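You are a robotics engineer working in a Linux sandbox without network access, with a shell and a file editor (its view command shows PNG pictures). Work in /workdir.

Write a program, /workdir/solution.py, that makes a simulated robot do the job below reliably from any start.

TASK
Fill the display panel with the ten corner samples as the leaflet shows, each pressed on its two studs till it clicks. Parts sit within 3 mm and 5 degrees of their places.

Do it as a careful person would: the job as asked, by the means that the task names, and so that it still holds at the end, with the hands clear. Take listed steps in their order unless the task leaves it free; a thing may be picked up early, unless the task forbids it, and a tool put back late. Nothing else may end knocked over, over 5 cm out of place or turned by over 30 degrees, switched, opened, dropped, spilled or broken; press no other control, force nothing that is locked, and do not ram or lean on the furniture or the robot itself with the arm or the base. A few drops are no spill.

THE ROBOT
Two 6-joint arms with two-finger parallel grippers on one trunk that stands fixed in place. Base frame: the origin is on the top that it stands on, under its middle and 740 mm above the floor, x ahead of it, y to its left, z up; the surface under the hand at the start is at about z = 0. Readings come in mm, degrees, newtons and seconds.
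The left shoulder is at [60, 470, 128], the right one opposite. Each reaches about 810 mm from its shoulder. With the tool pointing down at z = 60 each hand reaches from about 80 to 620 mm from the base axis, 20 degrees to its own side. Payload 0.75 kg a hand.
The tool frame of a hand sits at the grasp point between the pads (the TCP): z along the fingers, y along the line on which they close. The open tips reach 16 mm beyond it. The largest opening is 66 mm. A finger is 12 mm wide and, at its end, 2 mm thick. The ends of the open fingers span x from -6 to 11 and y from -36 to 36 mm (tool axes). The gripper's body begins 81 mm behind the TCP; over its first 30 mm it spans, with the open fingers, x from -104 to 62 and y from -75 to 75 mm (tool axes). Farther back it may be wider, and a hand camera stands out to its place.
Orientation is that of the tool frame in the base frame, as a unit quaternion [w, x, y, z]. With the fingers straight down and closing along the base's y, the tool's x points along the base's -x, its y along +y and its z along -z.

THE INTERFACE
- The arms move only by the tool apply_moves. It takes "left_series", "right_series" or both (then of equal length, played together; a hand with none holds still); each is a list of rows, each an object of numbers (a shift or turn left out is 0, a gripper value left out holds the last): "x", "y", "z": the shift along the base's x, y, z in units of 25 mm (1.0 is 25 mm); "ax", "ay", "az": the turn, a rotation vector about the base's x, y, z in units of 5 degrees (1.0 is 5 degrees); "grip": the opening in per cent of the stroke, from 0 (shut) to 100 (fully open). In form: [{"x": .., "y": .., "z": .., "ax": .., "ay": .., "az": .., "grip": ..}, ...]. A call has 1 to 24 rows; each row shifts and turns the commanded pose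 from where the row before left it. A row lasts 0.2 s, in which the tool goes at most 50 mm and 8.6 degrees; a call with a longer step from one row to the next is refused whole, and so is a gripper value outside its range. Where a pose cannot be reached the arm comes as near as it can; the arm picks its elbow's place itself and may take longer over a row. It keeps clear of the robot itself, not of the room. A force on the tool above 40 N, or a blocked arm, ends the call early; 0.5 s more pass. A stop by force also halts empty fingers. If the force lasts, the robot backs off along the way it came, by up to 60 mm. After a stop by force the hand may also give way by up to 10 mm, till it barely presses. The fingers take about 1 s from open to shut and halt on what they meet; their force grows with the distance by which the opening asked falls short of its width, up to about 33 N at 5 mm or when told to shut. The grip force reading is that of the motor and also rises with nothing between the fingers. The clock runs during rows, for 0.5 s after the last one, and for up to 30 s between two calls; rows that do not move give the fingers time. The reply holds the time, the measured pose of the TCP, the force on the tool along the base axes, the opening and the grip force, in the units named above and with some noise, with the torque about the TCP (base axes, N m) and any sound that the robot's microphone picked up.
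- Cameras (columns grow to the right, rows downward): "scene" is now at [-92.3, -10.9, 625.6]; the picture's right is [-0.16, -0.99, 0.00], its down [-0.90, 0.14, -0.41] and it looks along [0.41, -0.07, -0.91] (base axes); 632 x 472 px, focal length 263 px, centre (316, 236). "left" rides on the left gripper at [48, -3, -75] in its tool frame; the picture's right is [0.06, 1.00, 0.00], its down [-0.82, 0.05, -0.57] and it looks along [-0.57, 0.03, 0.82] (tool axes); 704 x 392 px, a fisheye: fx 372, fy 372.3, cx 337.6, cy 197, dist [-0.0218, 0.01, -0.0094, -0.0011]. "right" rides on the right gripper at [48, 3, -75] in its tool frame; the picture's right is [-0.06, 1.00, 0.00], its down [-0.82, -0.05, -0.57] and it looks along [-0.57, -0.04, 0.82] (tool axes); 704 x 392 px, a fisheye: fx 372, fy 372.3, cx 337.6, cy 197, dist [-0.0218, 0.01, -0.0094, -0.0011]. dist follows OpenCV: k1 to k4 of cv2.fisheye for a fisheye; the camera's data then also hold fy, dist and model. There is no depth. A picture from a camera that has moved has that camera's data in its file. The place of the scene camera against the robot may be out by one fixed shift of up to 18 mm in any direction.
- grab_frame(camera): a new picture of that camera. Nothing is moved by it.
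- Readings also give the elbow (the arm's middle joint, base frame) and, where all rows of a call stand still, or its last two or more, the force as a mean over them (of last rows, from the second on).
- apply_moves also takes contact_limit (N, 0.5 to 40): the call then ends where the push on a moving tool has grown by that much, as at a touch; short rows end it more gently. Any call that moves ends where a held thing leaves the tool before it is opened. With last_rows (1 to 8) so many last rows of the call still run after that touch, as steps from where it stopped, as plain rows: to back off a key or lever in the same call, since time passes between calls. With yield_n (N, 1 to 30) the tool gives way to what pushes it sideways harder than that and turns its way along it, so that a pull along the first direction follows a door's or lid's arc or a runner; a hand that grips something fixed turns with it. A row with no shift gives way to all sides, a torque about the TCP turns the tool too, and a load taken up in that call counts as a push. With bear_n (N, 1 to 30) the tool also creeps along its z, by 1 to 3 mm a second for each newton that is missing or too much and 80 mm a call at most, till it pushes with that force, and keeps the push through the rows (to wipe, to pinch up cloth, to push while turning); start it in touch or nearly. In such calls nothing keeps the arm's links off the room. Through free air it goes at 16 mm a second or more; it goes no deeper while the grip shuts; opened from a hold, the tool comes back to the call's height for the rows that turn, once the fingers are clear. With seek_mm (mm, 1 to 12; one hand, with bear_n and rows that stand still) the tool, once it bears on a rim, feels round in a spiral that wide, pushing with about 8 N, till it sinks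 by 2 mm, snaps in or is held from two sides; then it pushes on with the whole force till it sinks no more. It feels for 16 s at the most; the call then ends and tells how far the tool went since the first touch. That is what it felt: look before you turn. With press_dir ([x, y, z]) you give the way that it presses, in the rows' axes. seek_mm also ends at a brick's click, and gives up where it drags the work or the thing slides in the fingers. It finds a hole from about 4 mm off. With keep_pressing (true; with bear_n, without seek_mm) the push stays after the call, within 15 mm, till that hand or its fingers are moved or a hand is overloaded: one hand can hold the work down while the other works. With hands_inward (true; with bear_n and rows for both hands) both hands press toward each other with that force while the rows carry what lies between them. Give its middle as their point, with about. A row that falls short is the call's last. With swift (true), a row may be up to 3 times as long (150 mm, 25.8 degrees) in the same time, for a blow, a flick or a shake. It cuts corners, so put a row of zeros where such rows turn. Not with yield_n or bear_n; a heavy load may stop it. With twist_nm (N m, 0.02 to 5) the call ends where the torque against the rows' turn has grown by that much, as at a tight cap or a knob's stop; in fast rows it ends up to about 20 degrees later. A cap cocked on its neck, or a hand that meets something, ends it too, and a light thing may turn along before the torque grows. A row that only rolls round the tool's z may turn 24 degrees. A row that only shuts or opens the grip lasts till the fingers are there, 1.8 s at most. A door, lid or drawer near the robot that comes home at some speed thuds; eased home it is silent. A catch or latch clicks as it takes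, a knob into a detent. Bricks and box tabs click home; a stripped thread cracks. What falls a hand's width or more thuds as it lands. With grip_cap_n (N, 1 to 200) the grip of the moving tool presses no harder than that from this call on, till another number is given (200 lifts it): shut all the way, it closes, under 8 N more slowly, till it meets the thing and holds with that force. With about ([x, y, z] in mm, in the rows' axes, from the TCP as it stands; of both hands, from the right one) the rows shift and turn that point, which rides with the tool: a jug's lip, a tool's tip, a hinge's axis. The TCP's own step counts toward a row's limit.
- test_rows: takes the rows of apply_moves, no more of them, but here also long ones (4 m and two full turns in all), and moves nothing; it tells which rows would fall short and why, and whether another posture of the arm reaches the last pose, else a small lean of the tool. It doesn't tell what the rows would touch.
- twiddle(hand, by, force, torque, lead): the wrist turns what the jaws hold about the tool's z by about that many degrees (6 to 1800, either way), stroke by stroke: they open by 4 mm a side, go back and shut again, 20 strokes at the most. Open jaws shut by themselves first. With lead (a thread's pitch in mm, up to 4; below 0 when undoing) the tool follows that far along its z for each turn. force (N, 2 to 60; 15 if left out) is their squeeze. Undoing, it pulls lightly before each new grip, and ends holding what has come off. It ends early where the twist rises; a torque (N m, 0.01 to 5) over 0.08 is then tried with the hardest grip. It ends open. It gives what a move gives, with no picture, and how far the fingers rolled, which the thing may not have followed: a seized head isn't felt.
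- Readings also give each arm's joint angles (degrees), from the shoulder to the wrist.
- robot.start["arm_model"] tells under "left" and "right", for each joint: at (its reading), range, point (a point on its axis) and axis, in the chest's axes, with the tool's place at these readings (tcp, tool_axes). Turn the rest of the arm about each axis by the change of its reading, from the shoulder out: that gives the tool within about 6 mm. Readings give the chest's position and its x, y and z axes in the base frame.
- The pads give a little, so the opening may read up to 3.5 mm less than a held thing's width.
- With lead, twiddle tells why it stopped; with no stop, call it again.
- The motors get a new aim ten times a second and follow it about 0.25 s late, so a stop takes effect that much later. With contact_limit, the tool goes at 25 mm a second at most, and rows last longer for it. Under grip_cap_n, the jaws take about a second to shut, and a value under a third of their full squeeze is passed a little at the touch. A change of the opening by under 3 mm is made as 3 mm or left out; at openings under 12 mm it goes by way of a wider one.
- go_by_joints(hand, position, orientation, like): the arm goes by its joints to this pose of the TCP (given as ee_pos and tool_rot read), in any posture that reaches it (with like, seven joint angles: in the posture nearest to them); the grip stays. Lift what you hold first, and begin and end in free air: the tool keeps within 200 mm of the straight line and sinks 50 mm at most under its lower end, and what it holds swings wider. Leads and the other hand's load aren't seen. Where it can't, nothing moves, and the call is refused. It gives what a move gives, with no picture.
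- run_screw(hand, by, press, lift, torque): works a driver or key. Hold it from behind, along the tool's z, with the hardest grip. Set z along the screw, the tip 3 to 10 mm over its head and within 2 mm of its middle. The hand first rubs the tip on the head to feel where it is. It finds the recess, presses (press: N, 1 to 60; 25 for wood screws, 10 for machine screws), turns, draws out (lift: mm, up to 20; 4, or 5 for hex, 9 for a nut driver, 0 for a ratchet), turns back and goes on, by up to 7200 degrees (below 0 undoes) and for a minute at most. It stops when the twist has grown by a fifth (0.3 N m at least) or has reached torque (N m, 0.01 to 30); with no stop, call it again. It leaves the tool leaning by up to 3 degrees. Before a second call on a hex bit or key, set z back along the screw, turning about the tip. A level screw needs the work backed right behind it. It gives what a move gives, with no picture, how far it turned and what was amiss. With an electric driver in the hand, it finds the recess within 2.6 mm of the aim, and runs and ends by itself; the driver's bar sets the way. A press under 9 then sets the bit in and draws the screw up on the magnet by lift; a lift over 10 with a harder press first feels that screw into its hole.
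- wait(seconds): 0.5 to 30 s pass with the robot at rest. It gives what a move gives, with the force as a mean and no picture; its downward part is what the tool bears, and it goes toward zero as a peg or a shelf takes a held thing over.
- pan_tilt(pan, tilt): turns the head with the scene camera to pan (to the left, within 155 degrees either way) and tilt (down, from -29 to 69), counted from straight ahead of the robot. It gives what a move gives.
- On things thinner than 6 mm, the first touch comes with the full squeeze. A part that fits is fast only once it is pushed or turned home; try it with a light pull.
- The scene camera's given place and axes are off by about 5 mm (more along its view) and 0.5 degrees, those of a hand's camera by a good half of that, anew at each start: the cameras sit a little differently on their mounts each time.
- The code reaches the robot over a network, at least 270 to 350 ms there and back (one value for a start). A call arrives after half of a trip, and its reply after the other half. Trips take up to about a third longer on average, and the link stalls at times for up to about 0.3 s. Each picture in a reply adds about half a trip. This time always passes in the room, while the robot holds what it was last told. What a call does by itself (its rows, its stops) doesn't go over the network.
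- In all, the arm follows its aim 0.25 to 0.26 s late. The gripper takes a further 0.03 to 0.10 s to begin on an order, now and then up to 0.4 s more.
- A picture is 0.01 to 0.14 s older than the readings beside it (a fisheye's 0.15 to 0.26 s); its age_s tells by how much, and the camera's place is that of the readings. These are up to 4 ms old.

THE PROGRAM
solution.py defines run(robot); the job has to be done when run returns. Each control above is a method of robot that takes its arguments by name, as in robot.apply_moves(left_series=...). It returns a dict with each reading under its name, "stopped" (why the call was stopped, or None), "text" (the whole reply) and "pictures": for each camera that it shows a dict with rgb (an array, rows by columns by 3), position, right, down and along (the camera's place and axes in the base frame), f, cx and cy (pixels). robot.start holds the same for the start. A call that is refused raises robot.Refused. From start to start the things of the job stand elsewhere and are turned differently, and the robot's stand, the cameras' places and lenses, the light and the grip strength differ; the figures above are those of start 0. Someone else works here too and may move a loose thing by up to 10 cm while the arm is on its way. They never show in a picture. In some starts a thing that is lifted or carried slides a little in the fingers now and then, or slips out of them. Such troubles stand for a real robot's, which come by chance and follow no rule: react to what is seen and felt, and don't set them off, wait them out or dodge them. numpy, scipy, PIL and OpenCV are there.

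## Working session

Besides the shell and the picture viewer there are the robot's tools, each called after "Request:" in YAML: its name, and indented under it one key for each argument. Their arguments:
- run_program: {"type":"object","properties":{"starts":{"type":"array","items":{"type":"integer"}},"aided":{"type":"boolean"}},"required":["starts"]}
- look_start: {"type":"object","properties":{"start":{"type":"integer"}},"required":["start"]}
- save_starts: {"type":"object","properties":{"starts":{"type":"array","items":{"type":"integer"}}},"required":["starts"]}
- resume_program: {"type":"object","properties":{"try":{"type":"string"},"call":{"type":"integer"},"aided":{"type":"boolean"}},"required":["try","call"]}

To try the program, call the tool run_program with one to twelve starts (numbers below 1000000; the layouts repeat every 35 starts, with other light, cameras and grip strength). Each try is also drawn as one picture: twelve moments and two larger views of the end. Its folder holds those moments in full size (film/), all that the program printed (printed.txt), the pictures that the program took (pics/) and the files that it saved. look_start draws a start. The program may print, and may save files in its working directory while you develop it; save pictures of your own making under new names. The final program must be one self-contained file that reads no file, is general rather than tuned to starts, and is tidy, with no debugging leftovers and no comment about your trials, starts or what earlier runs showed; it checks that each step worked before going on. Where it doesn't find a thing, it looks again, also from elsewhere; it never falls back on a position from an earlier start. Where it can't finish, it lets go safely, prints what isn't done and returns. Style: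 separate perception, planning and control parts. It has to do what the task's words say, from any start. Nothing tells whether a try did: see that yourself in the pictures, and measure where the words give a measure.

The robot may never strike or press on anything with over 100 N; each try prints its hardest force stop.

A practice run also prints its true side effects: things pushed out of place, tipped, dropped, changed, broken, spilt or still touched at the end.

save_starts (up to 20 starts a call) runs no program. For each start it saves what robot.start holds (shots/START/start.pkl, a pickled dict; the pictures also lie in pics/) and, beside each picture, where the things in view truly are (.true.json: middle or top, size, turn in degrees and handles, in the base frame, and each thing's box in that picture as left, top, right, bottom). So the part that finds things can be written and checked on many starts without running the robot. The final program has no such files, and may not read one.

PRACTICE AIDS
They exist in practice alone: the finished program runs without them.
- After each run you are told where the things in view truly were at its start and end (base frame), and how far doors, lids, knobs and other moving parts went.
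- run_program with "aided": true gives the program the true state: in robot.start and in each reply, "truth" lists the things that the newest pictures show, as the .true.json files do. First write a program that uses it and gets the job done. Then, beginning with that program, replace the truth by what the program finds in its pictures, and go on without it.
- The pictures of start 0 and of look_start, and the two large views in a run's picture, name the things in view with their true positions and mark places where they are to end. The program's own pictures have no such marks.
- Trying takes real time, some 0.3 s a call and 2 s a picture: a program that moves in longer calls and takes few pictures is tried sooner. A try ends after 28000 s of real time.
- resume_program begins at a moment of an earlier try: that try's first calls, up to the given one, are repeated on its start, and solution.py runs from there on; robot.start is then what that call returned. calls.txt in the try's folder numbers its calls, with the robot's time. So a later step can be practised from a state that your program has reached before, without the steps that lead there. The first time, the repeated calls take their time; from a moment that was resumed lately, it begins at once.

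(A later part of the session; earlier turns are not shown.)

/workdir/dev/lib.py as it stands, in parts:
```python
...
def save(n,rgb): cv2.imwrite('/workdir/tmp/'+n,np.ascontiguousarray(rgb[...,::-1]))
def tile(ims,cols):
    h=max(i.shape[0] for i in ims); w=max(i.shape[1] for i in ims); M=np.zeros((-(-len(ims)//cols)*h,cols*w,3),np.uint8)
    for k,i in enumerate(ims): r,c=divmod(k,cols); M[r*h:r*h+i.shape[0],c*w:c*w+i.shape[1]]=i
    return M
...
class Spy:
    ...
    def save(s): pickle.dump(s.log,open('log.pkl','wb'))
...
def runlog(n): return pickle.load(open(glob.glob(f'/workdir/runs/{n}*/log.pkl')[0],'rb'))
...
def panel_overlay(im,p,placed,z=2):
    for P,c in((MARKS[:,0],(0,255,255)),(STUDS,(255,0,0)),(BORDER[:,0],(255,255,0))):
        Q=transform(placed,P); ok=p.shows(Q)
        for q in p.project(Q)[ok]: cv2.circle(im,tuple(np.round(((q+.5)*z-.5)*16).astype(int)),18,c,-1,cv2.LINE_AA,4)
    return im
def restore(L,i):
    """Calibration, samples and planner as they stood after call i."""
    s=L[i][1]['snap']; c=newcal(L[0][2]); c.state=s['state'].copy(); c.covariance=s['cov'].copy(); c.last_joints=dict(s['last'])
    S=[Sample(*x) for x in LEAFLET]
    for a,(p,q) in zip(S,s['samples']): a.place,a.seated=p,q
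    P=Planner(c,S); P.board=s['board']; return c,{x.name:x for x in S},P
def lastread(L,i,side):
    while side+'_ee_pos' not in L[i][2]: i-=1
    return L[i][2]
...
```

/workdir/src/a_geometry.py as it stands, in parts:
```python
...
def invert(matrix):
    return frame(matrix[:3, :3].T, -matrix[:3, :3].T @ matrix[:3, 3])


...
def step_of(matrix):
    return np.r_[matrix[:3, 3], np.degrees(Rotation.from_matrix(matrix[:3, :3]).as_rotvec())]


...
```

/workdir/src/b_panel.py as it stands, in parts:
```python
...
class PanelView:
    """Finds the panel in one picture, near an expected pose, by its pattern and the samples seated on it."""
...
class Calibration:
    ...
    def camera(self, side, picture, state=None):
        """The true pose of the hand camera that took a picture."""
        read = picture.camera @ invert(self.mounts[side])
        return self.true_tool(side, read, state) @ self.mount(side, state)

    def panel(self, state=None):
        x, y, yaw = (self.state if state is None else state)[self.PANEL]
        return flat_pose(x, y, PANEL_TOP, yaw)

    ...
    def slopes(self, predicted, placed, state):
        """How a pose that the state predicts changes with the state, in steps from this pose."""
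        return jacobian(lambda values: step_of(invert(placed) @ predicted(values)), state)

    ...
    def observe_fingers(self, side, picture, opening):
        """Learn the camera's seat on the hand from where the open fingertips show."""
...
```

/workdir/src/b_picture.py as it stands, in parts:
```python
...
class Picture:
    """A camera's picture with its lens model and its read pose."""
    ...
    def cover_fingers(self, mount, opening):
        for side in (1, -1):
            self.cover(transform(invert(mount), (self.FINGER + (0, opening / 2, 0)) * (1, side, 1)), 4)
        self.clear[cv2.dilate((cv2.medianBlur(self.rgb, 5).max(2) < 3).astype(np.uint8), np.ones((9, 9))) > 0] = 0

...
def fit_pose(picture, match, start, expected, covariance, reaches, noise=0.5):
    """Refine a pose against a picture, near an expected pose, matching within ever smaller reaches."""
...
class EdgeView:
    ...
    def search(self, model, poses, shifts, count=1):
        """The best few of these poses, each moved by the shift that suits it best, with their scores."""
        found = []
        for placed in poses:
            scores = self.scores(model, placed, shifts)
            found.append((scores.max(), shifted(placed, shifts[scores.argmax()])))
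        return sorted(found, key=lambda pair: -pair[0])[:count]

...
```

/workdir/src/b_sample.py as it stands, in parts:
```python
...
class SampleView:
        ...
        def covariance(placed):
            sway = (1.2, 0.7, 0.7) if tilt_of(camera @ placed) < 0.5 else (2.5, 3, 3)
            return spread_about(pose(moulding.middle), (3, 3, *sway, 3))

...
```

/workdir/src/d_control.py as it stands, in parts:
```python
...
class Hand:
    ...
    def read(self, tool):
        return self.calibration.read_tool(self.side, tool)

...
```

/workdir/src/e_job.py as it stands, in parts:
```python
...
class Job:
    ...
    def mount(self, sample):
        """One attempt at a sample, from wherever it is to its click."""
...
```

```bash
cd /workdir; cat src/b_panel.py src/b_survey.py
```

```text
# ======================================================================
# Perception: the panel
# ======================================================================

PANEL_HALF = np.array([152.5, 135.0])
PANEL_FACE_HALF = np.array([146.7, 129.5])
PANEL_TOP, STUD_HEIGHT = 25.0, 6.0
ROW_PITCH, COLUMN_OFFSET, FIRST_STUDS, STUD_OFFSET, MARK_AHEAD = 50.0, 64.0, 91.9, 22.63, 37.4


def stud_middle(row, column):
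    """The point between a place's two studs, in the panel's frame. Column 1 is the left, -1 the right."""
    return np.array([FIRST_STUDS - ROW_PITCH * row, COLUMN_OFFSET * column, 0.0])


def panel_pattern():
    """Points and tangents of the printed chevrons and of the face's border, and the studs."""
    middles = [stud_middle(row, column) for row in range(5) for column in (1, -1)]
    arms = unit(np.array([[-1.0, 1, 0], [-1, -1, 0]]))
    marks = np.array([(middle + (MARK_AHEAD, 0, 0) + way * arm, 1.5 * arm)
                      for middle in middles for arm in arms for way in np.linspace(4, 70, 12)])
    studs = np.array([middle + (0, side * STUD_OFFSET, 1.9) for middle in middles for side in (1, -1)])
    border = []
    for (x, y), s, t in product((PANEL_FACE_HALF, PANEL_HALF), (1, -1), span(0.96, 0.08)):
        border += [((t * x, s * y, 0), (2, 0, 0))] + [((s * x, t * y, 0), (0, 2, 0))] * bool(s < 0 or abs(t) > 0.65)
    return marks, studs, np.array(border, float)


MARKS, STUDS, BORDER = panel_pattern()


class SeatedSamples:
    """The edges that the samples on the panel show to an eye, in the panel's frame."""

    def __init__(self, seated, eye):
        points, tangents, weights = np.zeros((0, 3)), np.zeros((0, 3)), np.zeros(0)
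        for moulding, seat in seated:
            own, along, sure = moulding.edges(transform(invert(seat), eye), 5.0)
            own, shown = transform(seat, own), sure > 0
            for other, place in seated:
                if other is not moulding:
                    shown &= ~other.hides(transform(invert(place), own), transform(invert(place), eye))
            points, weights = np.r_[points, own[shown]], np.r_[weights, sure[shown]]
            tangents = np.r_[tangents, along[shown] @ seat[:3, :3].T]
        self.points, self.tangents, self.weights = points, tangents, weights

    def edges(self, eye, spacing):
        return self.points, self.tangents, self.weights


class PanelView:
    """Finds the panel in one picture, near an expected pose, by its pattern and the samples seated on it."""

    def __init__(self, picture, expected, seated=()):
        self.whole, self.expected = picture, expected
        self.samples = SeatedSamples(seated, invert(expected)[:3, 3])
        self.picture = picture = picture.without([(moulding, expected @ seat) for moulding, seat in seated])
        around = np.log(cv2.medianBlur(picture.rgb, 9).astype(np.float32).mean(2) + 10)
        self.ridges = np.maximum(around - picture.tone.mean(2), 0)
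        around = np.log(cv2.medianBlur(picture.rgb, 31).astype(np.float32) + 10)
        brass = ((picture.tone - around) @ np.float32([1, 0, -1]) > 0.22) & (picture.clear > 0)
        brass = ndimage.binary_fill_holes(cv2.morphologyEx(brass.astype(np.uint8), cv2.MORPH_CLOSE, np.ones((3, 3))))
        _, _, stats, middles = cv2.connectedComponentsWithStats(brass.astype(np.uint8))
        width, height, area = stats[:, 2:5].T
        round_ones = (area > 12) & (area < 600) & (area > 0.55 * width * height)
        whole = look_up(cv2.erode(picture.clear, np.ones((15, 15))), middles) > 0.99
        self.blobs = middles[round_ones & whole & (np.maximum(width, height) < 2.2 * np.minimum(width, height))]

    def visible(self, placed, points):
        return self.picture.shows(transform(placed, points))

    def face_colour(self):
        points = transform(self.expected, grid(span(140, 7), span(125, 7), [0]))
        return np.median(self.picture.colours(points[self.picture.shows(points)]), 0)

    def match(self, placed, reach):
        picture = self.picture
        points, tangents = MARKS[self.visible(placed, MARKS[:, 0])].transpose(1, 0, 2)
        pixels, normals, offsets, cuts = cross_sections(picture, self.ridges * picture.clear, placed, points, tangents, reach)
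        offset, height = nearest_peaks(cuts, offsets, 0.045)
        matches = Matches(points, pixels + normals * offset[:, None], normals, 1.0 * (height > 0))
        points, tangents = BORDER[self.visible(placed, BORDER[:, 0])].transpose(1, 0, 2)
        border = match_edges(picture, placed, points, tangents, reach)
        border.weights *= 0.3
        matches += border
        shown = self.whole.shows(transform(placed, self.samples.points))
        outlines = match_edges(picture, placed, self.samples.points[shown], self.samples.tangents[shown], reach)
        outlines.weights *= 0.4 * self.samples.weights[shown]
        matches += outlines
        studs = STUDS[self.visible(placed, STUDS)]
        if len(studs) and len(self.blobs):
            gaps = np.linalg.norm(picture.project(transform(placed, studs))[:, None] - self.blobs, axis=2)
            for axis in np.eye(2):
                matches += Matches(studs, self.blobs[gaps.argmin(1)], np.tile(axis, (len(studs), 1)),
                                   0.5 * (gaps.min(1) < reach + 1))
        return matches

    def search(self, reach, turn, count):
        """The poses, within a reach and a turn of the expected one, at which the panel fits best."""
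        picture, placed = self.picture, self.expected
        step, scale = 1.5 if reach < 12 else 2.0, picture.focal[0] / np.linalg.norm(placed[:3, 3])
        blur = max(0.8 * step * scale, 0.8)
        lines = cv2.GaussianBlur(np.minimum(self.ridges, 0.12) * picture.clear, (0, 0), blur)
        edges = EdgeView(self.whole, spacing=5.0, shrink=1 + (blur > 2), blur=blur)
        studs = np.zeros_like(lines)
        for blob in self.blobs.round().astype(int).tolist():
            cv2.circle(studs, blob, int(2 * scale + 1), 0.15, -1)
        shifts, found = grid(span(reach, step), span(reach, step), span(min(reach / 3, 10), 5)), []
        moves = shifts @ placed[:3, :3].T
        for yaw in span(turn, 0.75 * step):
            turned, scores = placed @ flat_pose(0, 0, 0, yaw), 0
            for image, pattern in ((lines, MARKS[1::3, 0]), (studs, STUDS)):
                points = transform(turned, pattern) + moves[:, None]
                scores += look_up(image, picture.project(points.astype(np.float32))).sum(1)
            if len(self.samples.points):
                scores += 0.03 * self.samples.weights.sum() * edges.scores(self.samples, turned, moves)
            found += [(scores[index], placed @ flat_pose(*shifts[index], yaw)) for index in np.argsort(-scores)[:30]]
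        best = []
        for _, start in sorted(found, key=lambda pair: -pair[0]):
            if all(np.linalg.norm((start - other)[:3, 3]) > 2.5 * step for other in best):
                best.append(start)
        return best[:count]

    def fit(self, covariance):
        """The panel's pose in the camera's frame, searched as widely as it is uncertain."""
        spread = np.sqrt(np.diag(covariance))
        starts = [self.expected] + self.search(min(3 * spread[:2].max(), 36), min(3 * spread[5], 9), 2)
        return max((fit_pose(self.picture, self.match, start, self.expected, 4 * covariance, (10, 8, 5, 3, 2.5))
                    for start in starts), key=lambda fit: fit.support * fit.count)


class Calibration:
    """A Kalman filter over the errors of both arms and the panel's place, fed with panel pictures.

    An arm's errors are joint offsets, joint flex under its own weight, a small part that changes
    from posture to posture, and the camera's seat on the hand.
    """

    OFFSET, FLEX, WANDER, SEAT = slice(0, 6), slice(6, 12), slice(12, 18), slice(18, 24)
    SPREAD = np.r_[[2.0] * 6, [1.0] * 6, [0.04] * 6, 2, 2, 4, [0.35] * 3]
    BLOCK = {"left": slice(0, 24), "right": slice(24, 48)}
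    PANEL = slice(48, 51)

    def __init__(self, linkages, mounts):
        self.linkages, self.mounts = linkages, mounts
        self.state = np.zeros(51)
        self.covariance = np.diag(np.r_[self.SPREAD, self.SPREAD, 1, 1, 1] ** 2)
        self.last_joints = {side: np.zeros(6) for side in linkages}

    def joint_errors(self, side, joints, state=None):
        own = (self.state if state is None else state)[self.BLOCK[side]]
        return own[self.OFFSET] + own[self.FLEX] * self.linkages[side].loads(joints) + own[self.WANDER]

    def true_tool(self, side, read, state=None):
        joints = self.linkages[side].joints(read)
        return self.linkages[side].tool(joints + self.joint_errors(side, joints, state))

    def read_joints(self, side, tool):
        """The joint readings at which the tool truly has this pose."""
        true = self.linkages[side].joints(tool)
        joints = true - self.joint_errors(side, true)
        joints = true - self.joint_errors(side, joints)
        joints[5] = (joints[5] + 180) % 360 - 180
        return joints

    def read_tool(self, side, tool):
        return self.linkages[side].tool(self.read_joints(side, tool))

    def mount(self, side, state=None):
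        """The camera's pose in the tool's frame."""
        own = (self.state if state is None else state)[self.BLOCK[side]]
        return self.mounts[side] @ step_pose(own[self.SEAT])

    def camera(self, side, picture, state=None):
        """The true pose of the hand camera that took a picture."""
        read = picture.camera @ invert(self.mounts[side])
        return self.true_tool(side, read, state) @ self.mount(side, state)

    def panel(self, state=None):
        x, y, yaw = (self.state if state is None else state)[self.PANEL]
        return flat_pose(x, y, PANEL_TOP, yaw)

    def place_panel(self, place, shift, turn):
        """Start afresh about the panel: it is at this pose, give or take a shift and a turn."""
        self.state[self.PANEL] = *place[:2, 3], yaw_of(place)
        self.covariance[self.PANEL] = self.covariance[:, self.PANEL] = 0
        self.doubt_panel(shift, turn)

    def doubt_panel(self, shift, turn):
        self.covariance[self.PANEL, self.PANEL] += np.diag([shift, shift, turn]) ** 2

    def forget_posture(self, side, joints):
        """What was learnt in one posture fades with the way that the joints have gone since."""
        kept = np.exp(-np.linalg.norm(joints - self.last_joints[side]) / 30)
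        own = np.arange(51)[self.BLOCK[side]][self.WANDER]
        self.state[own] *= kept
        self.covariance[own] *= kept
        self.covariance[:, own] *= kept
        self.covariance[own, own] += (1 - kept ** 2) * self.SPREAD[self.WANDER] ** 2
        self.last_joints[side] = joints

    def slopes(self, predicted, placed, state):
        """How a pose that the state predicts changes with the state, in steps from this pose."""
        return jacobian(lambda values: step_of(invert(placed) @ predicted(values)), state)

    def update(self, predicted, placed, noise):
        """Take in a pose that was measured with this noise; predicted(state) is the same pose by the state."""
        state = self.state
        for _ in range(3):
            slopes = self.slopes(predicted, placed, state)
            gain = self.covariance @ slopes.T @ np.linalg.inv(slopes @ self.covariance @ slopes.T + noise)
            state = self.state - gain @ (step_of(invert(placed) @ predicted(state)) + slopes @ (self.state - state))
        kept = np.eye(51) - gain @ slopes
        self.state, self.covariance = state, kept @ self.covariance @ kept.T + gain @ noise @ gain.T

    def observe_fingers(self, side, picture, opening):
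        """Learn the camera's seat on the hand from where the open fingertips show."""
        def predicted(state):
            return invert(self.mount(side, state))

        view, tips = EdgeView(picture, spacing=1.0, shrink=2, blur=2.6), Fingertips(opening)
        (_, start), = view.search(tips, [predicted(self.state)], grid(span(7, 1), span(7, 1), span(13, 1.5)))
        fit = view.fit(tips, start, spread_about(invert(start), (3, 3, 3, 0.1, 0.1, 0.3)), (5, 3, 2))
        if fit.support > 0.8:
            self.update(predicted, fit.placed, np.diag([0.5, 0.5, 0.8, 90, 90, 90]) ** 2)

    def observe(self, side, picture, seated=(), in_free_air=lambda placed: True):
        """Fit the panel in a hand camera's picture; None if it isn't there.

        A hand that touches something is bent out of its pose, so only pictures in free air are learnt from.
        """
        def predicted(state):
            return invert(self.camera(side, picture, state)) @ self.panel(state)

        self.forget_posture(side, self.linkages[side].joints(picture.camera @ invert(self.mounts[side])))
        expected = predicted(self.state)
        slopes = self.slopes(predicted, expected, self.state)
        doubt = slopes @ self.covariance @ slopes.T
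        slack = doubt + np.diag([2.0, 2.0, 1.5, 0.15, 0.15, 0.5]) ** 2
        fit = PanelView(picture, expected, seated).fit(slack)
        noise = np.linalg.inv(fit.information + 1e-4 * np.eye(6))
        surprise = step_of(invert(expected) @ fit.placed)
        if fit.count < 12 or fit.support < 0.5 or surprise @ np.linalg.solve(slack + 4 * noise, surprise) > 25:
            return None
        if in_free_air(fit.placed):
            if surprise @ np.linalg.solve(doubt + 4 * noise, surprise) > 25:
                self.doubt_panel(2, 0.4)
            self.update(predicted, fit.placed, noise)
        return fit


# ======================================================================
# Perception: the table, from the head's camera
# ======================================================================

BOARD_HALF, BOARD_TOP = np.array([165.0, 430.0]), 9.0
CELL, CORNER_MIDDLE = 3.0, 26.0


class Survey:
    """Finds the panel, the board and the loose samples in a picture of the head's camera."""

    def __init__(self, picture):
        self.picture = picture
        self.edges = EdgeView(picture, spacing=5.0, shrink=1, blur=1.3)

    def search(self, model, camera, place, reach, turn, count=1):
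        """A model's best poses in the camera's frame, within a reach and a turn of a level place."""
        back = invert(camera)
        poses = [back @ place @ flat_pose(0, 0, 0, yaw) for yaw in span(turn, 2.5)]
        shifts = grid(span(reach, 7), span(reach, 7), [0]) @ back[:3, :3].T
        return [placed for _, placed in self.edges.search(model, poses, shifts, count)]

    def panel(self, camera, seated=()):
        """The panel's pose in the camera's frame, or None."""
        spread = np.diag([4, 4, 6, 0.2, 0.2, 1]) ** 2
        starts = self.search(Slab(PANEL_HALF, 5.7), camera, flat_pose(360, 0, PANEL_TOP, 0), 160, 30, 2)
        fit = max((PanelView(self.picture, start, seated).fit(spread) for start in starts), key=lambda fit: fit.support)
        return fit.placed if fit.support > 0.5 else None

    def board(self, camera, panel):
        """The board's pose, looked for round the panel that lies on it."""
        start, = self.search(Slab(BOARD_HALF, 8), camera, raised(panel, BOARD_TOP - PANEL_TOP), 110, 30)
        fit = self.edges.fit(Slab(BOARD_HALF, 8), start, np.diag([6, 6, 0.1, 0.01, 0.01, 2]) ** 2, (4, 2))
        found = camera @ fit.placed
        return flat_pose(*found[:2, 3], BOARD_TOP, yaw_of(found))

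    def likenesses(self, points, white, names):
        """For a map of points: how much more each is like a sample than like the ground round it."""
        colours = (self.picture.colours(points) - white).astype(np.float32)
        scale = np.float32([60, 120, 120])
        ground = (cv2.medianBlur(np.clip(colours * scale + 128, 0, 255).astype(np.uint8), 31) - np.float32(128)) / scale
        other = 0.08 + 4 * np.exp(-(((colours - ground) / np.float32([0.1, 0.025, 0.035])) ** 2).sum(2) / 2)
        for name in names:
            like = np.exp(-MOULDINGS[name].unlikeness(colours) ** 2 / 2)
            yield name, (like / (like + other)).astype(np.float32)

    @staticmethod
    def corner_peaks(likeness, free, count):
        """The cells and yaws at which a map looks most like two legs with nothing alike round them."""
        inside = np.array([(10, 10), (30, 10), (48, 10), (66, 10), (10, 30), (10, 48), (10, 66)])
        around = np.array([(45, -18), (-18, 45), (42, 42), (70, 38), (38, 70), (95, 10), (10, 95)])
        pad, (rows, columns) = 30, likeness.shape
        padded, yaws, scores = np.pad(cv2.GaussianBlur(likeness, (0, 0), 1.3), pad), np.arange(0, 360, 15), []
        for yaw in yaws:
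            offsets = (np.r_[inside, around] - CORNER_MIDDLE) @ flat_pose(0, 0, 0, -yaw)[:2, :2] / CELL + pad
            values = np.array([padded[a:a + rows, b:b + columns] for a, b in np.round(offsets).astype(int)])
            legs, ring = values[:len(inside)], values[len(inside):]
            scores.append(0.7 * (legs.mean(0) - ring.mean(0)) + 0.3 * (legs.min(0) - ring.max(0)))
        best, turn = np.max(scores, 0) * free, np.argmax(scores, 0)
        cells = np.argwhere((best == ndimage.maximum_filter(best, 7)) & (best > max(0.06, 0.3 * best.max())))
        cells = cells[np.argsort(-best[tuple(cells.T)])[:count]]
        return [(best[tuple(cell)], tuple(cell), yaws[turn[tuple(cell)]]) for cell in cells]

    def samples(self, camera, board, white, names, is_free):
        """Where these samples may lie: (merit, name, place), the surest first."""
        back = invert(camera)
        xs, ys = np.arange(-360, 260, CELL), span(600, CELL)
        cells = grid(xs, ys, [9]).reshape(len(xs), len(ys), 3)
        free = is_free(transform(board, cells).reshape(-1, 3)).reshape(cells.shape[:2])
        shifts, found = grid(span(12, 2), span(12, 2), [0]) @ back[:3, :3].T, []
        for name, likeness in self.likenesses(transform(back @ board, cells), white, names):
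            moulding = MOULDINGS[name]
            for shape, cell, yaw in self.corner_peaks(likeness, free, 12):
                place = board @ flat_pose(*cells[cell][:2], 0, yaw) @ pose((-CORNER_MIDDLE, -CORNER_MIDDLE, 0))
                poses = [back @ moulding.turned(place, turn) for turn in span(12, 6)]
                (edges, placed), = self.edges.search(moulding, poses, shifts)
                colour = np.median(self.picture.colours(transform(placed, moulding.face_points())), 0) - white
                found.append((edges + 0.3 * shape - 0.03 * moulding.unlikeness(colour), name, camera @ placed))
        return sorted(found, key=lambda sighting: -sighting[0])
```

```bash
cd /workdir; cat dev/lib.py; cat tmp/v6.py; cat > tmp/p0.py <<'E'
import sys,pickle,glob
sys.path.insert(0,'/workdir/dev')
import numpy as np
np.set_printoptions(precision=1,suppress=True,linewidth=200)
for d in sorted(glob.glob('runs/02[2-6]_start*')):
    try: L=pickle.load(open(d+'/log.pkl','rb'))
    except Exception as e: continue
    out=[]
    for i,(n,k,r) in enumerate(L[:24]):
        s=k.get('snap')
        if s is not None and s['board'] is not None:
            v=s['state'][48:]
            if not out or np.abs(v-out[-1]).max()>1e-6: out.append(v)
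    print(d[5:],out[0],out[1],out[-1])
E
timeout 500 python tmp/p0.py
```

```text
"""Development loader: the program's parts, joined, plus helpers."""
import pickle, glob, json, os, time, sys
ORDER=['a_geometry','b_picture','b_sample','b_panel','b_survey','c_planning','d_control','e_job']
STROKE=66.0
for _n in ORDER:
    _p=f'/workdir/src/{_n}.py'
    if os.path.exists(_p): exec(compile(open(_p).read(),_p,'exec'))
np.set_printoptions(precision=2,suppress=True,linewidth=220)
def readpose(r,h):
    w,x,y,z=r[h+'_tool_rot']; return frame(Rotation.from_quat([x,y,z,w]).as_matrix(),r[h+'_ee_pos'])
def newcal(st):
    L={h:Linkage(st['arm_model'][h],np.array(st['chest position'])) for h in('left','right')}
    return Calibration(L,{h:invert(readpose(st,h))@Picture(st['pictures'][h]).camera for h in L})
def save(n,rgb): cv2.imwrite('/workdir/tmp/'+n,np.ascontiguousarray(rgb[...,::-1]))
def tile(ims,cols):
    h=max(i.shape[0] for i in ims); w=max(i.shape[1] for i in ims); M=np.zeros((-(-len(ims)//cols)*h,cols*w,3),np.uint8)
    for k,i in enumerate(ims): r,c=divmod(k,cols); M[r*h:r*h+i.shape[0],c*w:c*w+i.shape[1]]=i
    return M
def down(yaw,lean=0): return pose(turn=(0,0,yaw))@pose(turn=(0,180-lean,0))
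class Spy:
    """Wraps the robot: logs every call and its reply."""
    def __init__(s,robot):
        s.robot=robot; s.start=robot.start; s.Refused=robot.Refused; s.log=[('start',{},robot.start)]; s.last=robot.start; s.note=None
    def __getattr__(s,n):
        f=getattr(s.robot,n)
        def g(**k):
            r=f(**k); s.log.append((n,dict(k,note=s.note),r)); s.note=None
            if 'left_ee_pos' in r: s.last=r
            return r
        return g
    def save(s): pickle.dump(s.log,open('log.pkl','wb'))
    def truth(s,n):
        for _,_,r in s.log[::-1]:
            for t in r.get('truth',[]):
                if t['name'].startswith(n): return t
def truepose(t):
    a=t['yaw']+90
    return flat_pose(*t['centre'][:2],t['foot_top_z'][0],a)@flat_pose(t['size'][1]/2,0,0,135)
def crude(pic):
    pic.clear[:]=cv2.erode((cv2.medianBlur(pic.rgb,9).max(2)>55).astype(np.uint8),np.ones((9,9))); return pic
def runlog(n): return pickle.load(open(glob.glob(f'/workdir/runs/{n}*/log.pkl')[0],'rb'))
def shot(s):
    st=pickle.load(open(f'/workdir/shots/{s}/start.pkl','rb')); j=json.load(open(f'/workdir/shots/{s}/pics/000_scene.true.json'))
    return st,[v for v in j.values() if isinstance(v,list)][0]
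def overlay(p,m,placed,z=2,crop=True,gamma=.7,col=(0,255,0)):
    im=cv2.resize((255*(p.rgb/255.)**gamma).astype(np.uint8),None,fx=z,fy=z,interpolation=cv2.INTER_CUBIC)
    pts,t,w=m.edges(invert(placed)[:3,3],2.5); px=p.project(transform(placed,pts)); ok=p.shows(transform(placed,pts))
    for q,ww,o in zip(px,w,ok):
        cv2.circle(im,tuple(np.round(((q+.5)*z-.5)*16).astype(int)),14,(90,90,90) if not o else col if ww>.7 else (255,0,255),-1,cv2.LINE_AA,4)
    if crop:
        a=np.maximum(px.min(0)-15,0).astype(int)*z; b=(px.max(0)+15).astype(int)*z; im=im[a[1]:b[1],a[0]:b[0]]
    return im
def panel_overlay(im,p,placed,z=2):
    for P,c in((MARKS[:,0],(0,255,255)),(STUDS,(255,0,0)),(BORDER[:,0],(255,255,0))):
        Q=transform(placed,P); ok=p.shows(Q)
        for q in p.project(Q)[ok]: cv2.circle(im,tuple(np.round(((q+.5)*z-.5)*16).astype(int)),18,c,-1,cv2.LINE_AA,4)
    return im
def restore(L,i):
    """Calibration, samples and planner as they stood after call i."""
    s=L[i][1]['snap']; c=newcal(L[0][2]); c.state=s['state'].copy(); c.covariance=s['cov'].copy(); c.last_joints=dict(s['last'])
    S=[Sample(*x) for x in LEAFLET]
    for a,(p,q) in zip(S,s['samples']): a.place,a.seated=p,q
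    P=Planner(c,S); P.board=s['board']; return c,{x.name:x for x in S},P
def lastread(L,i,side):
    while side+'_ee_pos' not in L[i][2]: i-=1
    return L[i][2]
def truthat(L,i,n):
    while True:
        for t in L[i][2].get('truth',[]):
            if t['name'].startswith(n): return t
        i-=1
# overlay of lying/held fits: run:index ...; green = agreed, red = not
exec(open('/workdir/dev/lib.py').read())
ims=[]; cache={}
for a in sys.argv[1:]:
    run,i=a.split(':'); i=int(i)
    if run not in cache: cache={run:runlog(run)}
    L=cache[run]; n,k,r=L[i]; side=list(r['pictures'])[0]
    p=Picture(r['pictures'][side]); p.clear=k['clear'].astype(np.float32); m=MOULDINGS[k['name']]
    v=SampleView(p,m); v.keep_best([k['placed']],lambda _:np.eye(6)*.01); f=v.fit; z=3
    im=cv2.resize(p.rgb,None,fx=z,fy=z,interpolation=cv2.INTER_CUBIC); raw=im.copy()
    px=p.project(transform(f.placed,f.points))
    for q,o in zip(px,f.agreed): cv2.circle(im,tuple(np.round(((q+.5)*z-.5)*16).astype(int)),20,(0,160,0) if o else (255,0,0),-1,cv2.LINE_AA,4)
    lo=np.maximum(px.min(0)-12,0).astype(int)*z; hi=(px.max(0)+12).astype(int)*z
    ims+=[x[lo[1]:hi[1],lo[0]:hi[0]] for x in (raw,im)]; print(a,round(f.support,2))
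save('a.png',tile(ims,2))
022_start12 [370.6 -14.1   0. ] [364.1 -10.2   0.1] [358.7 -11.1   0.6]
022_start15 [370.8 -55.9   0. ] [365.7 -63.7   0.2] [354.  -68.3   0.1]
022_start22 [352.8 -23.   -0.4] [358.4 -10.9  -0.7] [355.8 -10.9  -0. ]
022_start9 [367.3  -4.6   0.2] [361.8  -9.2   0.3] [352.6 -15.1  -0.1]
023_start1 [370.1  -7.1   0.3] [366.2  -6.2   0.3] [354.7 -14.5   0.4]
023_start10 [359.4 -23.1  -0. ] [360.5 -12.7  -0.1] [357.6 -14.5  -0.6]
023_start2 [342.7  -4.1  -0.1] [350.9 -17.6  -0.1] [362.3 -14.8   0.3]
023_start4 [369.6 -13.8   0.4] [361.  -11.8   0.5] [352.5 -14.8  -0.3]
023_start5 [362.7  -4.2  -0.1] [360.3 -12.1  -0. ] [356.8 -16.4   0.3]
023_start6 [346.1  -4.9   0.1] [356.1  -8.8  -0. ] [353.5 -14.2   0.2]
023_start7 [343.4 -19.5  -0. ] [358.9 -12.   -0.3] [358.5 -12.5  -0.7]
023_start8 [359.9  -2.3   0.4] [364.5  -7.8   0.3] [358.2 -13.9   0.3]
024_start11 [341.9 -13.9   0.4] [348.1 -12.1   0.3] [356.1 -12.4   0.2]
024_start13 [347.3 -26.1  -0.2] [352.2 -15.4  -0.4] [360.6 -10.6   0.3]
024_start14 [347.5 -13.9  -0.1] [352.1 -16.4  -0.2] [358.2 -16.8  -0.2]
024_start16 [346.8 -14.6   0. ] [351.4 -12.4  -0.1] [357.9 -10.3   0.7]
024_start17 [356.8 -24.7   0. ] [358.7 -19.    0. ] [361.5 -17.1  -0.8]
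024_start18 [348.3 -24.9  -0. ] [350.3 -17.1  -0. ] [359.3 -14.3  -0.6]
024_start19 [365.8  -6.7   0.2] [371.2 -13.1   0.1] [369.7 -14.4   0.6]
024_start20 [358.6 -20.1   0.1] [362.8 -12.9  -0.1] [352.3 -16.3  -1. ]
024_start21 [359.3 -32.9   0.1] [354.8 -19.1   0.1] [354.1 -17.   -0.9]
024_start23 [365.2 -23.1   0.2] [357.7 -12.1   0.1] [353.5 -13.6   0.4]
024_start24 [359.7 -15.5  -0.3] [355.3 -18.4  -0.2] [357.3 -17.9  -0.6]
024_start7 [343.4 -19.5  -0. ] [358.9 -12.1  -0.3] [358.2 -12.1  -0.7]
026_start0 [347.4 -11.8   0.2] [354.1 -17.3   0.1] [359.4 -16.4   0.2]
026_start17 [356.8 -24.7   0. ] [358.5 -18.8   0. ] [362.1 -16.6  -0.7]
026_start25 [349.1 -13.8  -0.8] [346.9 -14.8  -0.7] [356.3 -13.1   0.2]
026_start26 [347.5  -4.6  -0.4] [349.7 -19.4  -0.3] [362.6 -13.9   0.6]
026_start27 [369.  -27.8   0.3] [354.4 -13.3   0.4] [351.3 -13.7   0.2]
026_start28 [358.1 -12.4   0.3] [361.  -14.7   0.1] [353.7 -20.8   0. ]
026_start29 [345.7  -5.4  -0.1] [352.6 -13.6  -0.1] [356.6 -14.5   0.1]
026_start30 [359.4 -23.7  -0. ] [360.8 -13.1  -0.2] [357.6 -15.7  -0.6]
026_start31 [373.7 -13.   -0.1] [371.5 -16.   -0. ] [389.5  -3.8   2.1]
026_start32 [366.9 -12.    0.2] [389.8 -16.8   0. ] [402.9 -14.9  -0.2]
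026_start33 [365.8 -22.7   0. ] [363.1 -13.   -0. ] [358.4 -13.6  -0.1]
026_start34 [373.8 -33.3  -0.6] [384.1 -21.4  -0.7] [402.8 -13.9  -0.7]
```

```bash
cd /workdir; cat > tmp/p1.py <<'E'
exec(open('/workdir/dev/lib.py').read())
ims=[]
for a in sys.argv[1:]:
    run,i=a.split(':'); i=int(i); L=runlog(run); n,k,r=L[i]; side=list(r['pictures'])[0]
    c,S,P=restore(L,i-1)
    p=Picture(r['pictures'][side]); w=lastread(L,i,side)[side+'_width']
    c.observe_fingers(side,p,w); p.cover_fingers(c.mount(side),w)
    pred=lambda st:invert(c.camera(side,p,st))@c.panel(st)
    e=pred(c.state); sl=c.slopes(pred,e,c.state); cov=sl@c.covariance@sl.T+np.diag([2.0, 2.0, 1.5, 0.15, 0.15, 0.5]) ** 2
    print(a,side,'sigma',np.sqrt(np.diag(cov)))
    V=PanelView(p,e); t=time.time(); st=V.search(80,9,8); print('t',time.time()-t)
    best=None
    for s in st:
        f=fit_pose(V.picture,V.match,s,e,4*cov,(10,8,5,3,2.5)); d=step_of(invert(e)@f.placed)
        print('  ',step_of(invert(e)@s),'->',d,f.count,round(f.support,2),round(d@np.linalg.solve(cov,d),1))
        if best is None or f.support*f.count>best.support*best.count: best=f
    ims+=[panel_overlay(p.rgb.copy(),p,k['panel_fit'],1),panel_overlay(p.rgb.copy(),p,best.placed,1)]
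save('a.png',tile(ims,2))
E
OMP_NUM_THREADS=1 timeout 500 python tmp/p1.py 026_start32:7 026_start34:7 026_start31:15
```

```text
026_start32:7 left sigma [23.87 22.16 25.96  3.4   2.47  2.94]
t 2.7141170501708984
   [ 32.   -8.  -10.    0.    0.   -1.5] -> [29.56 -8.72 -3.52 -2.28  3.32 -1.02] 231 0.75 15.2
   [30.  -8.  -5.   0.   0.  -1.5] -> [29.56 -8.72 -3.51 -2.28  3.32 -1.02] 231 0.75 15.2
   [30. -8.  0.  0.  0.  0.] -> [29.56 -8.72 -3.51 -2.28  3.32 -1.02] 231 0.75 15.2
   [-18.   -8.  -10.    0.    0.   -1.5] -> [-20.33  -7.79  -0.65  -2.26   3.31  -1.01] 229 0.9 4.3
   [-20.   -8.   -5.    0.    0.   -1.5] -> [-20.33  -7.79  -0.65  -2.26   3.31  -1.01] 229 0.9 4.3
   [ 80.  -10.   -5.    0.    0.   -1.5] -> [79.76 -9.76 -6.63 -2.19  2.89 -1.13] 172 0.48 46.2
   [28. -8.  5.  0.  0.  0.] -> [29.63 -8.48 -3.03 -2.06  2.78 -0.79] 208 0.67 12.6
   [ 80. -12. -10.   0.  -0.  -3.] -> [79.59 -9.69 -6.46 -2.24  3.16 -1.05] 192 0.53 47.5
026_start34:7 left sigma [24.18 22.03 26.79  3.4   2.47  2.97]
t 2.2500221729278564
   [16.  22.  -5.  -0.   0.   1.5] -> [17.13 22.12 -7.69 -1.72  2.34  2.03] 131 0.41 8.1
   [ 18.   22.  -10.   -0.    0.    1.5] -> [16.4  21.94 -6.69 -2.54  5.37  2.62] 221 0.69 16.9
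   [ 68.   24.  -10.   -0.    0.    4.5] -> [ 67.37  25.48 -10.26  -1.37   1.35   4.11] 119 0.31 15.9
   [66.  26.  -5.  -0.   0.   4.5] -> [66.39 25.84 -6.76  0.64  1.24  3.99] 111 0.29 14.5
   [16.  24.   0.  -0.   0.   4.5] -> [16.36 23.12 -2.15 -0.84  1.65  4.04] 113 0.36 4.5
   [16. 22.  5. -0. -0.  3.] -> [16.42 22.79  1.98 -0.96 -0.23  3.35] 86 0.28 3.8
   [64.  26.   0.  -0.   0.   4.5] -> [65.23 26.7  -1.83 -0.15  0.53  4.66] 83 0.22 11.7
   [-32.   20.  -10.   -0.    0.    1.5] -> [-33.38  19.68  -1.47  -2.55   5.66   2.71] 226 0.93 18.0
026_start31:15 right sigma [21.52 20.29 25.18  3.34  2.54  2.93]
t 2.200598955154419
   [32.  -8.   0.  -0.   0.  -4.5] -> [32.31 -8.37 -1.8   0.53  2.15 -3.99] 238 0.75 12.0
   [34.  -8.  -5.  -0.   0.  -4.5] -> [32.31 -8.37 -1.8   0.53  2.15 -3.99] 238 0.75 12.0
   [-18.   -4.    0.   -0.    0.   -4.5] -> [-17.52  -4.91   0.07   0.56   2.14  -3.98] 240 0.92 5.5
   [-16.   -4.   -5.   -0.    0.   -4.5] -> [-17.52  -4.91   0.07   0.56   2.14  -3.98] 240 0.92 5.5
   [ 80.  -12.    0.   -0.    0.   -4.5] -> [ 82.11 -11.86  -3.6    0.54   2.11  -4.  ] 182 0.49 55.4
   [ 36. -10. -10.  -0.  -0.  -3.] -> [32.31 -8.38 -1.8   0.53  2.15 -3.99] 239 0.75 12.0
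   [ 30.  -10.    5.   -0.    0.   -4.5] -> [32.31 -8.37 -1.8   0.53  2.14 -3.99] 238 0.75 11.9
   [-68.   -2.    0.   -0.    0.   -4.5] -> [-67.36  -1.43   1.94   0.51   2.15  -4.  ] 181 0.9 36.5
```

View /workdir/tmp/a.png

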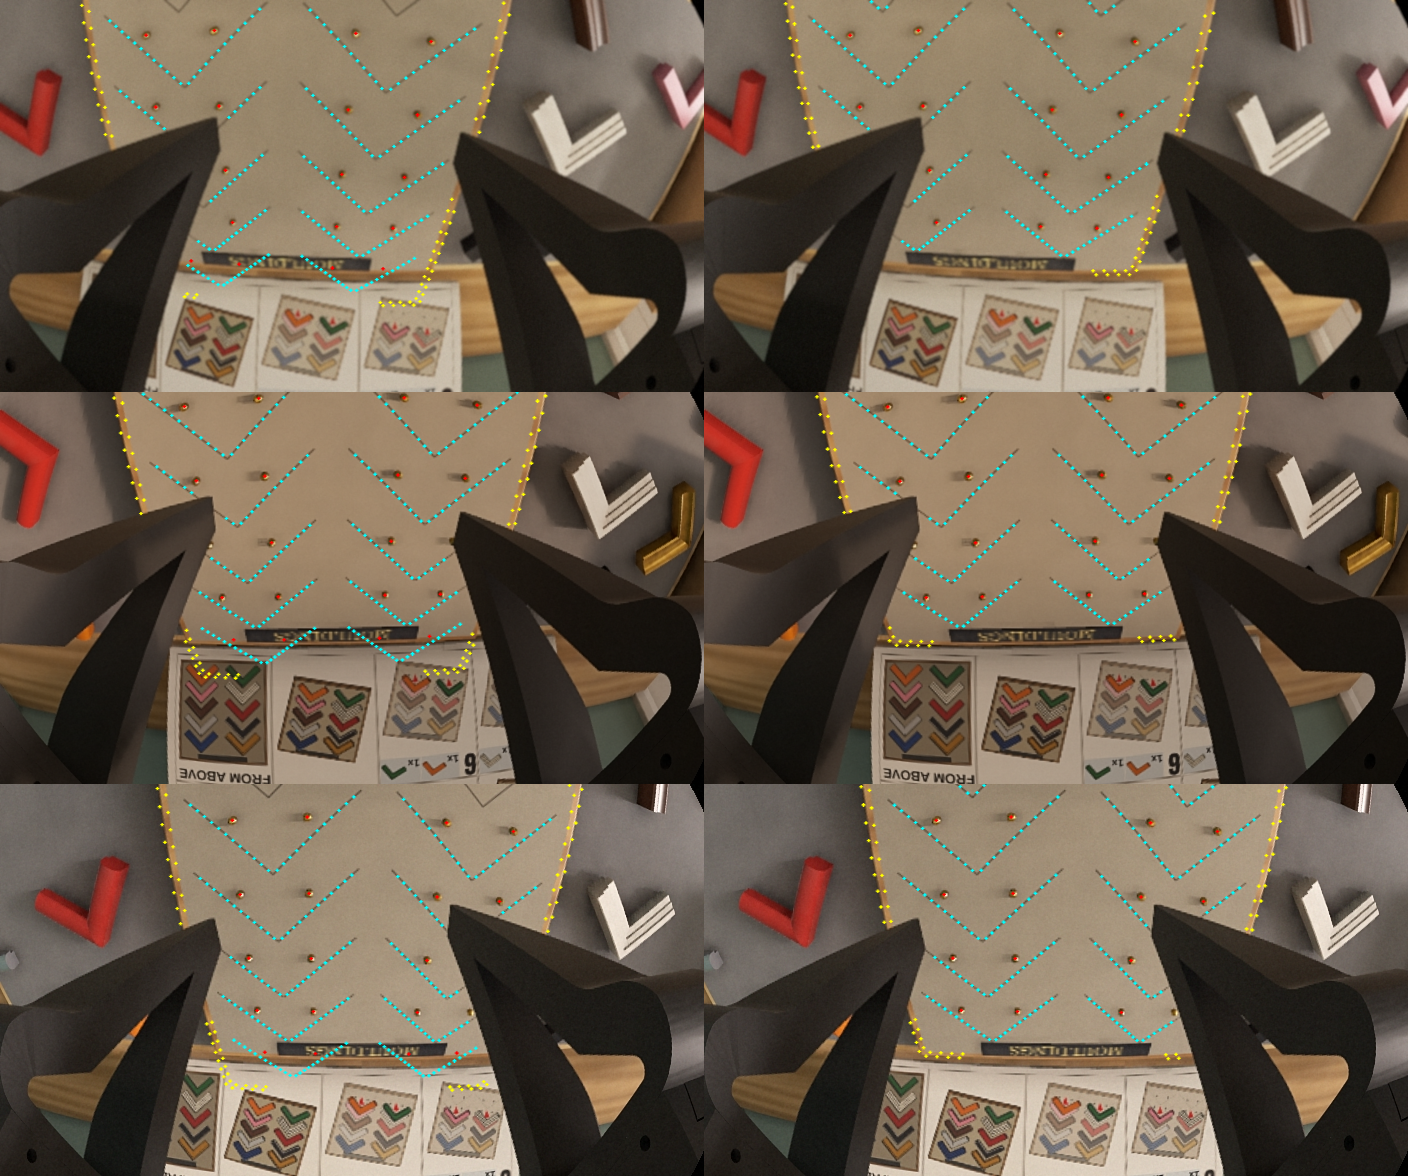

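```bash
cd /workdir; cat dev/ed.py; sed -n 1,236p src/b_picture.py
```

```text
def sub(p,a,b,n=1):
    p='/workdir/'+p; s=open(p).read(); assert a in s,(p,a[:70]); open(p,'w').write(s.replace(a,b) if n==0 else s.replace(a,b,n))
def between(p,a,b,new):
    p='/workdir/'+p; s=open(p).read(); i=s.index(a); j=s.index(b,i) if b else len(s); open(p,'w').write(s[:i]+new+s[j:])


# ======================================================================
# Perception: pictures and model fitting
# ======================================================================

class Picture:
    """A camera's picture with its lens model and its read pose."""

    # A finger's outline as the hand's camera sees it, in the tool's frame, with y counted from its pad.
    FINGER = np.array([(8, 0, 16.6), (-1.5, 0, 16.3), (-25, 6, -45), (-30, 7, -60), (-30, 120, -60),
                       (20, 120, -36), (20, 22, -35), (18.5, 22, -33)])

    def __init__(self, data):
        self.rgb = np.ascontiguousarray(data["rgb"], np.uint8)
        self.focal = np.array([data["f"], data.get("fy", data["f"])], np.float32)
        self.centre = np.array([data["cx"], data["cy"]], np.float32)
        self.fisheye = np.array(data["dist"], np.float32) if data.get("model") == "fisheye" else None
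        left, _, right = np.linalg.svd(np.array([data["right"], data["down"], data["along"]]).T)
        self.camera = frame(left @ right, data["position"])
        self.smooth = cv2.GaussianBlur(self.rgb.astype(np.float32), (0, 0), 0.7) + 10
        self.tone = np.log(self.smooth)
        self.clear = np.ones(self.rgb.shape[:2], np.float32)

    def project(self, points):
        """The pixels of points given in the camera's frame."""
        across, depth = points[..., :2], points[..., 2:]
        if self.fisheye is None:
            return across / np.maximum(depth, 1) * self.focal + self.centre
        radius = np.hypot(across[..., :1], across[..., 1:]) + 1e-6
        angle = np.minimum(np.arctan2(radius, depth), 1.3)
        k, square = self.fisheye, angle * angle
        bent = angle * (1 + square * (k[0] + square * (k[1] + square * (k[2] + square * k[3]))))
        return across * (bent / radius) * self.focal + self.centre

    def cover(self, outline, margin):
        """Mark what lies within an outline (points in the camera's frame) as hidden."""
        pixels = self.project(np.linspace(outline, np.roll(outline, -1, 0), 8, axis=1).reshape(-1, 3))
        pixels = np.round(pixels).astype(np.int32)
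        cv2.fillPoly(self.clear, [pixels], 0)
        cv2.polylines(self.clear, [pixels], True, 0, 2 * margin + 1)

    def cover_fingers(self, mount, opening):
        for side in (1, -1):
            self.cover(transform(invert(mount), (self.FINGER + (0, opening / 2, 0)) * (1, side, 1)), 4)
        self.clear[cv2.dilate((cv2.medianBlur(self.rgb, 5).max(2) < 3).astype(np.uint8), np.ones((9, 9))) > 0] = 0

    def without(self, samples):
        """This picture with samples, each a moulding and its pose in the camera's frame, marked as hidden."""
        rest = copy(self)
        rest.clear = self.clear.copy()
        for moulding, placed in samples:
            for piece in np.round(self.project(transform(placed, moulding.pieces))).astype(np.int32):
                cv2.fillConvexPoly(rest.clear, cv2.convexHull(piece), 0)
        return rest

    def colours(self, points):
        """The colours at points in the camera's frame: brightness, red over green and green over blue."""
        return look_up(self.tone, self.project(points)) @ np.float32([[1 / 3, 1, 0], [1 / 3, -1, 1], [1 / 3, 0, -1]])

    def shows(self, points):
        return look_up(self.clear, self.project(points)) > 0.99


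def look_up(image, pixels):
    """An image's values at these pixels; zero outside it."""
    flat = np.asarray(pixels, np.float32).reshape(-1, 2)
    width = 4096
    padded = np.full((len(flat) // width + 1, width, 2), -9, np.float32)
    padded.reshape(-1, 2)[:len(flat)] = flat
    values = cv2.remap(image, padded, None, cv2.INTER_LINEAR)
    return values.reshape(-1, *image.shape[2:])[:len(flat)].reshape(pixels.shape[:-1] + image.shape[2:])


@dataclass
class Matches:
    """Model points, the pixels where they were seen, and the directions in which that counts."""
    points: np.ndarray
    pixels: np.ndarray
    normals: np.ndarray
    weights: np.ndarray

    def __add__(self, other):
        return Matches(*(np.concatenate([a, b]) for a, b in zip(vars(self).values(), vars(other).values())))

    def errors(self, picture, placed):
        return ((picture.project(transform(placed, self.points)) - self.pixels) * self.normals).sum(1)


@dataclass
class Fit:
    """A thing's pose in a camera's frame, how well it is known, and which of its model's points were found."""
    placed: np.ndarray
    information: np.ndarray
    points: np.ndarray
    agreed: np.ndarray

    @property
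    def count(self):
        return int(self.agreed.sum())

    @property
    def support(self):
        return self.count / max(len(self.agreed), 1)


def cross_sections(picture, image, placed, points, tangents, reach):
    """Cut an image across model lines; each cut is a mean over a short piece of its line."""
    pixels = picture.project(transform(placed, points))
    along = picture.project(transform(placed, points + tangents)) - pixels
    normals = unit(along)[:, ::-1] * (-1, 1)
    offsets = span(reach, 0.5)
    cuts = pixels[:, None] + normals[:, None] * offsets[:, None]
    values = np.mean([look_up(image, cuts + share * along[:, None]) for share in (-1, -0.5, 0, 0.5, 1)], 0)
    return pixels, normals, offsets, values


def nearest_peaks(response, offsets, least):
    """For each cut, the offset and height of the peak that is strong and near its middle."""
    before, here, after = response[:, :-2], response[:, 1:-1], response[:, 2:]
    nearness = np.exp(-(offsets[1:-1] / offsets[-1]) ** 2 * 1.5)
    merit = np.where((here >= before) & (here > after), here / (here + 2 * least) * nearness, 0)
    best = np.arange(len(response)), merit.argmax(1)
    a, b, c = before[best], here[best], after[best]
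    offset = offsets[1:-1][best[1]] + 0.25 * (a - c) / np.minimum(a - 2 * b + c, -1e-9)
    found = (merit[best] > 0) & (b > least)
    return np.where(found, offset, 0), np.where(found, b, 0)


def contrast(steps):
    """The size of steps in tone; a change of colour counts for more than one of brightness."""
    grey = steps.mean(-1)
    return np.sqrt(grey ** 2 + 3 * ((steps - grey[..., None]) ** 2).sum(-1))


def match_edges(picture, placed, points, tangents, reach, least=0.012):
    """Match model edges with steps of brightness or colour."""
    pixels, normals, offsets, cuts = cross_sections(picture, picture.smooth, placed, points, tangents, reach + 1)
    steps = (cuts[:, 2:] - cuts[:, :-2]) / (cuts.mean(1, keepdims=True) + 1)
    offset, height = nearest_peaks(contrast(steps), offsets[1:-1], least)
    return Matches(points, pixels + normals * offset[:, None], normals, height / (height + 2 * least))


def fit_pose(picture, match, start, expected, covariance, reaches, noise=0.5):
    """Refine a pose against a picture, near an expected pose, matching within ever smaller reaches."""
    placed, prior = start, np.linalg.inv(covariance)
    for reach in reaches:
        matches = match(placed, reach)
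        scale = max(reach / 4, 0.6)
        for _ in range(3):
            errors = matches.errors(picture, placed)
            slopes = jacobian(lambda step: matches.errors(picture, placed @ step_pose(step)), np.zeros(6))
            weights = matches.weights / (1 + (errors / scale) ** 2) ** 2 / max(noise, scale / 2) ** 2
            information = slopes.T @ (slopes * weights[:, None])
            pull = slopes.T @ (weights * errors) + prior @ step_of(invert(expected) @ placed)
            placed = placed @ step_pose(-np.linalg.solve(information + prior, pull))
    agreed = (matches.weights > 0) & (np.abs(matches.errors(picture, placed)) < 1.0)
    return Fit(placed, information, matches.points, agreed)


class EdgeView:
    """Finds things in one picture by the edges of their models. Poses are in the camera's frame."""

    DIRECTIONS = 12

    def __init__(self, picture, spacing, shrink, blur):
        self.picture, self.spacing, self.shrink = picture, spacing, shrink
        right, down = (cv2.Sobel(picture.tone, -1, *order, scale=1 / 8) for order in ((1, 0), (0, 1)))
        xx, yy, both = (self.shrunk(contrast(slope) ** 2) for slope in (right, down, right + down))
        angles = np.arange(self.DIRECTIONS, dtype=np.float32)[:, None, None] * np.float32(np.pi / self.DIRECTIONS)
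        cos, sin = np.cos(angles), np.sin(angles)
        steps = np.sqrt(np.maximum(xx * cos ** 2 + yy * sin ** 2 + (both - xx - yy) * cos * sin, 0))
        steps = np.maximum(steps - 1.5 * np.roll(steps, self.DIRECTIONS // 2, 0), 0)
        steps = steps / (steps + 0.03) * self.shrunk(picture.clear)
        self.steps = np.vstack([cv2.GaussianBlur(layer, (0, 0), blur / shrink) for layer in steps])

    def shrunk(self, image):
        return cv2.resize(image, None, fx=1 / self.shrink, fy=1 / self.shrink, interpolation=cv2.INTER_AREA)

    def scores(self, model, placed, shifts):
        """How well a model's edges fit at a pose that is moved by each of these shifts."""
        points, tangents, weights = model.edges(invert(placed)[:3, 3], 2.5 * self.spacing)
        points, tangents = transform(placed, points), tangents @ placed[:3, :3].T
        along = self.picture.project(points + tangents) - self.picture.project(points)
        layers = np.round(np.arctan2(along[:, 0], -along[:, 1]) / np.pi * self.DIRECTIONS) % self.DIRECTIONS
        pixels = self.picture.project((points + shifts[:, None]).astype(np.float32))
        clear = look_up(self.picture.clear, pixels) * weights
        pixels = (pixels + 0.5) / self.shrink - 0.5
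        pixels[..., 1] += layers * (len(self.steps) // self.DIRECTIONS)
        return (look_up(self.steps, pixels) * clear).sum(1) / (clear.sum(1) + 0.25 * weights.sum())

    def search(self, model, poses, shifts, count=1):
        """The best few of these poses, each moved by the shift that suits it best, with their scores."""
        found = []
        for placed in poses:
            scores = self.scores(model, placed, shifts)
            found.append((scores.max(), shifted(placed, shifts[scores.argmax()])))
        return sorted(found, key=lambda pair: -pair[0])[:count]

    def fit(self, model, start, covariance, reaches):
        """Refine a pose; the covariance, in the model's frame, says how it may differ."""
        def match(placed, reach):
            points, tangents, weights = model.edges(invert(placed)[:3, 3], self.spacing)
            seen = self.picture.shows(transform(placed, points))
            matches = match_edges(self.picture, placed, points[seen], tangents[seen], reach)
            matches.weights *= weights[seen]
            return matches
        return fit_pose(self.picture, match, start, start, covariance, reaches)


class Slab:
    """The rectangular top of a board with a rim, round the origin of its frame."""

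    def __init__(self, half, rim):
        self.rectangles = [half, half - rim]

    def edges(self, eye, spacing):
        edges = []
        for (x, y), side in product(self.rectangles, (1, -1)):
            edges += [(side * x, t, 0, 0, spacing / 3, 0) for t in span(y - 3 * spacing, 3 * spacing)]
            edges += [(t, side * y, 0, spacing / 3, 0, 0) for t in span(x - 3 * spacing, 3 * spacing)]
        return np.array(edges)[:, :3], np.array(edges)[:, 3:], np.ones(len(edges))


class Fingertips:
    """The outline of both fingers' ends as the hand's camera sees it, in the tool's frame."""

    LINES = np.array([[(12, 9, 0), (9.4, 3, 14)], [(7.5, 0.3, 17.2), (0, 0.3, 17.2)], [(-2.5, 0.5, 14), (-7.6, 1.9, 0)]])

    def __init__(self, opening):
        self.lines = np.vstack([(self.LINES + (0, opening / 2, 0)) * (1, side, 1) for side in (1, -1)])

    def edges(self, eye, spacing):
        starts, ends = self.lines.transpose(1, 0, 2)
        points = np.linspace(starts, ends, 8, axis=1).reshape(-1, 3)
        return points, np.repeat((ends - starts) / 20, 8, axis=0), np.ones(len(points))
```

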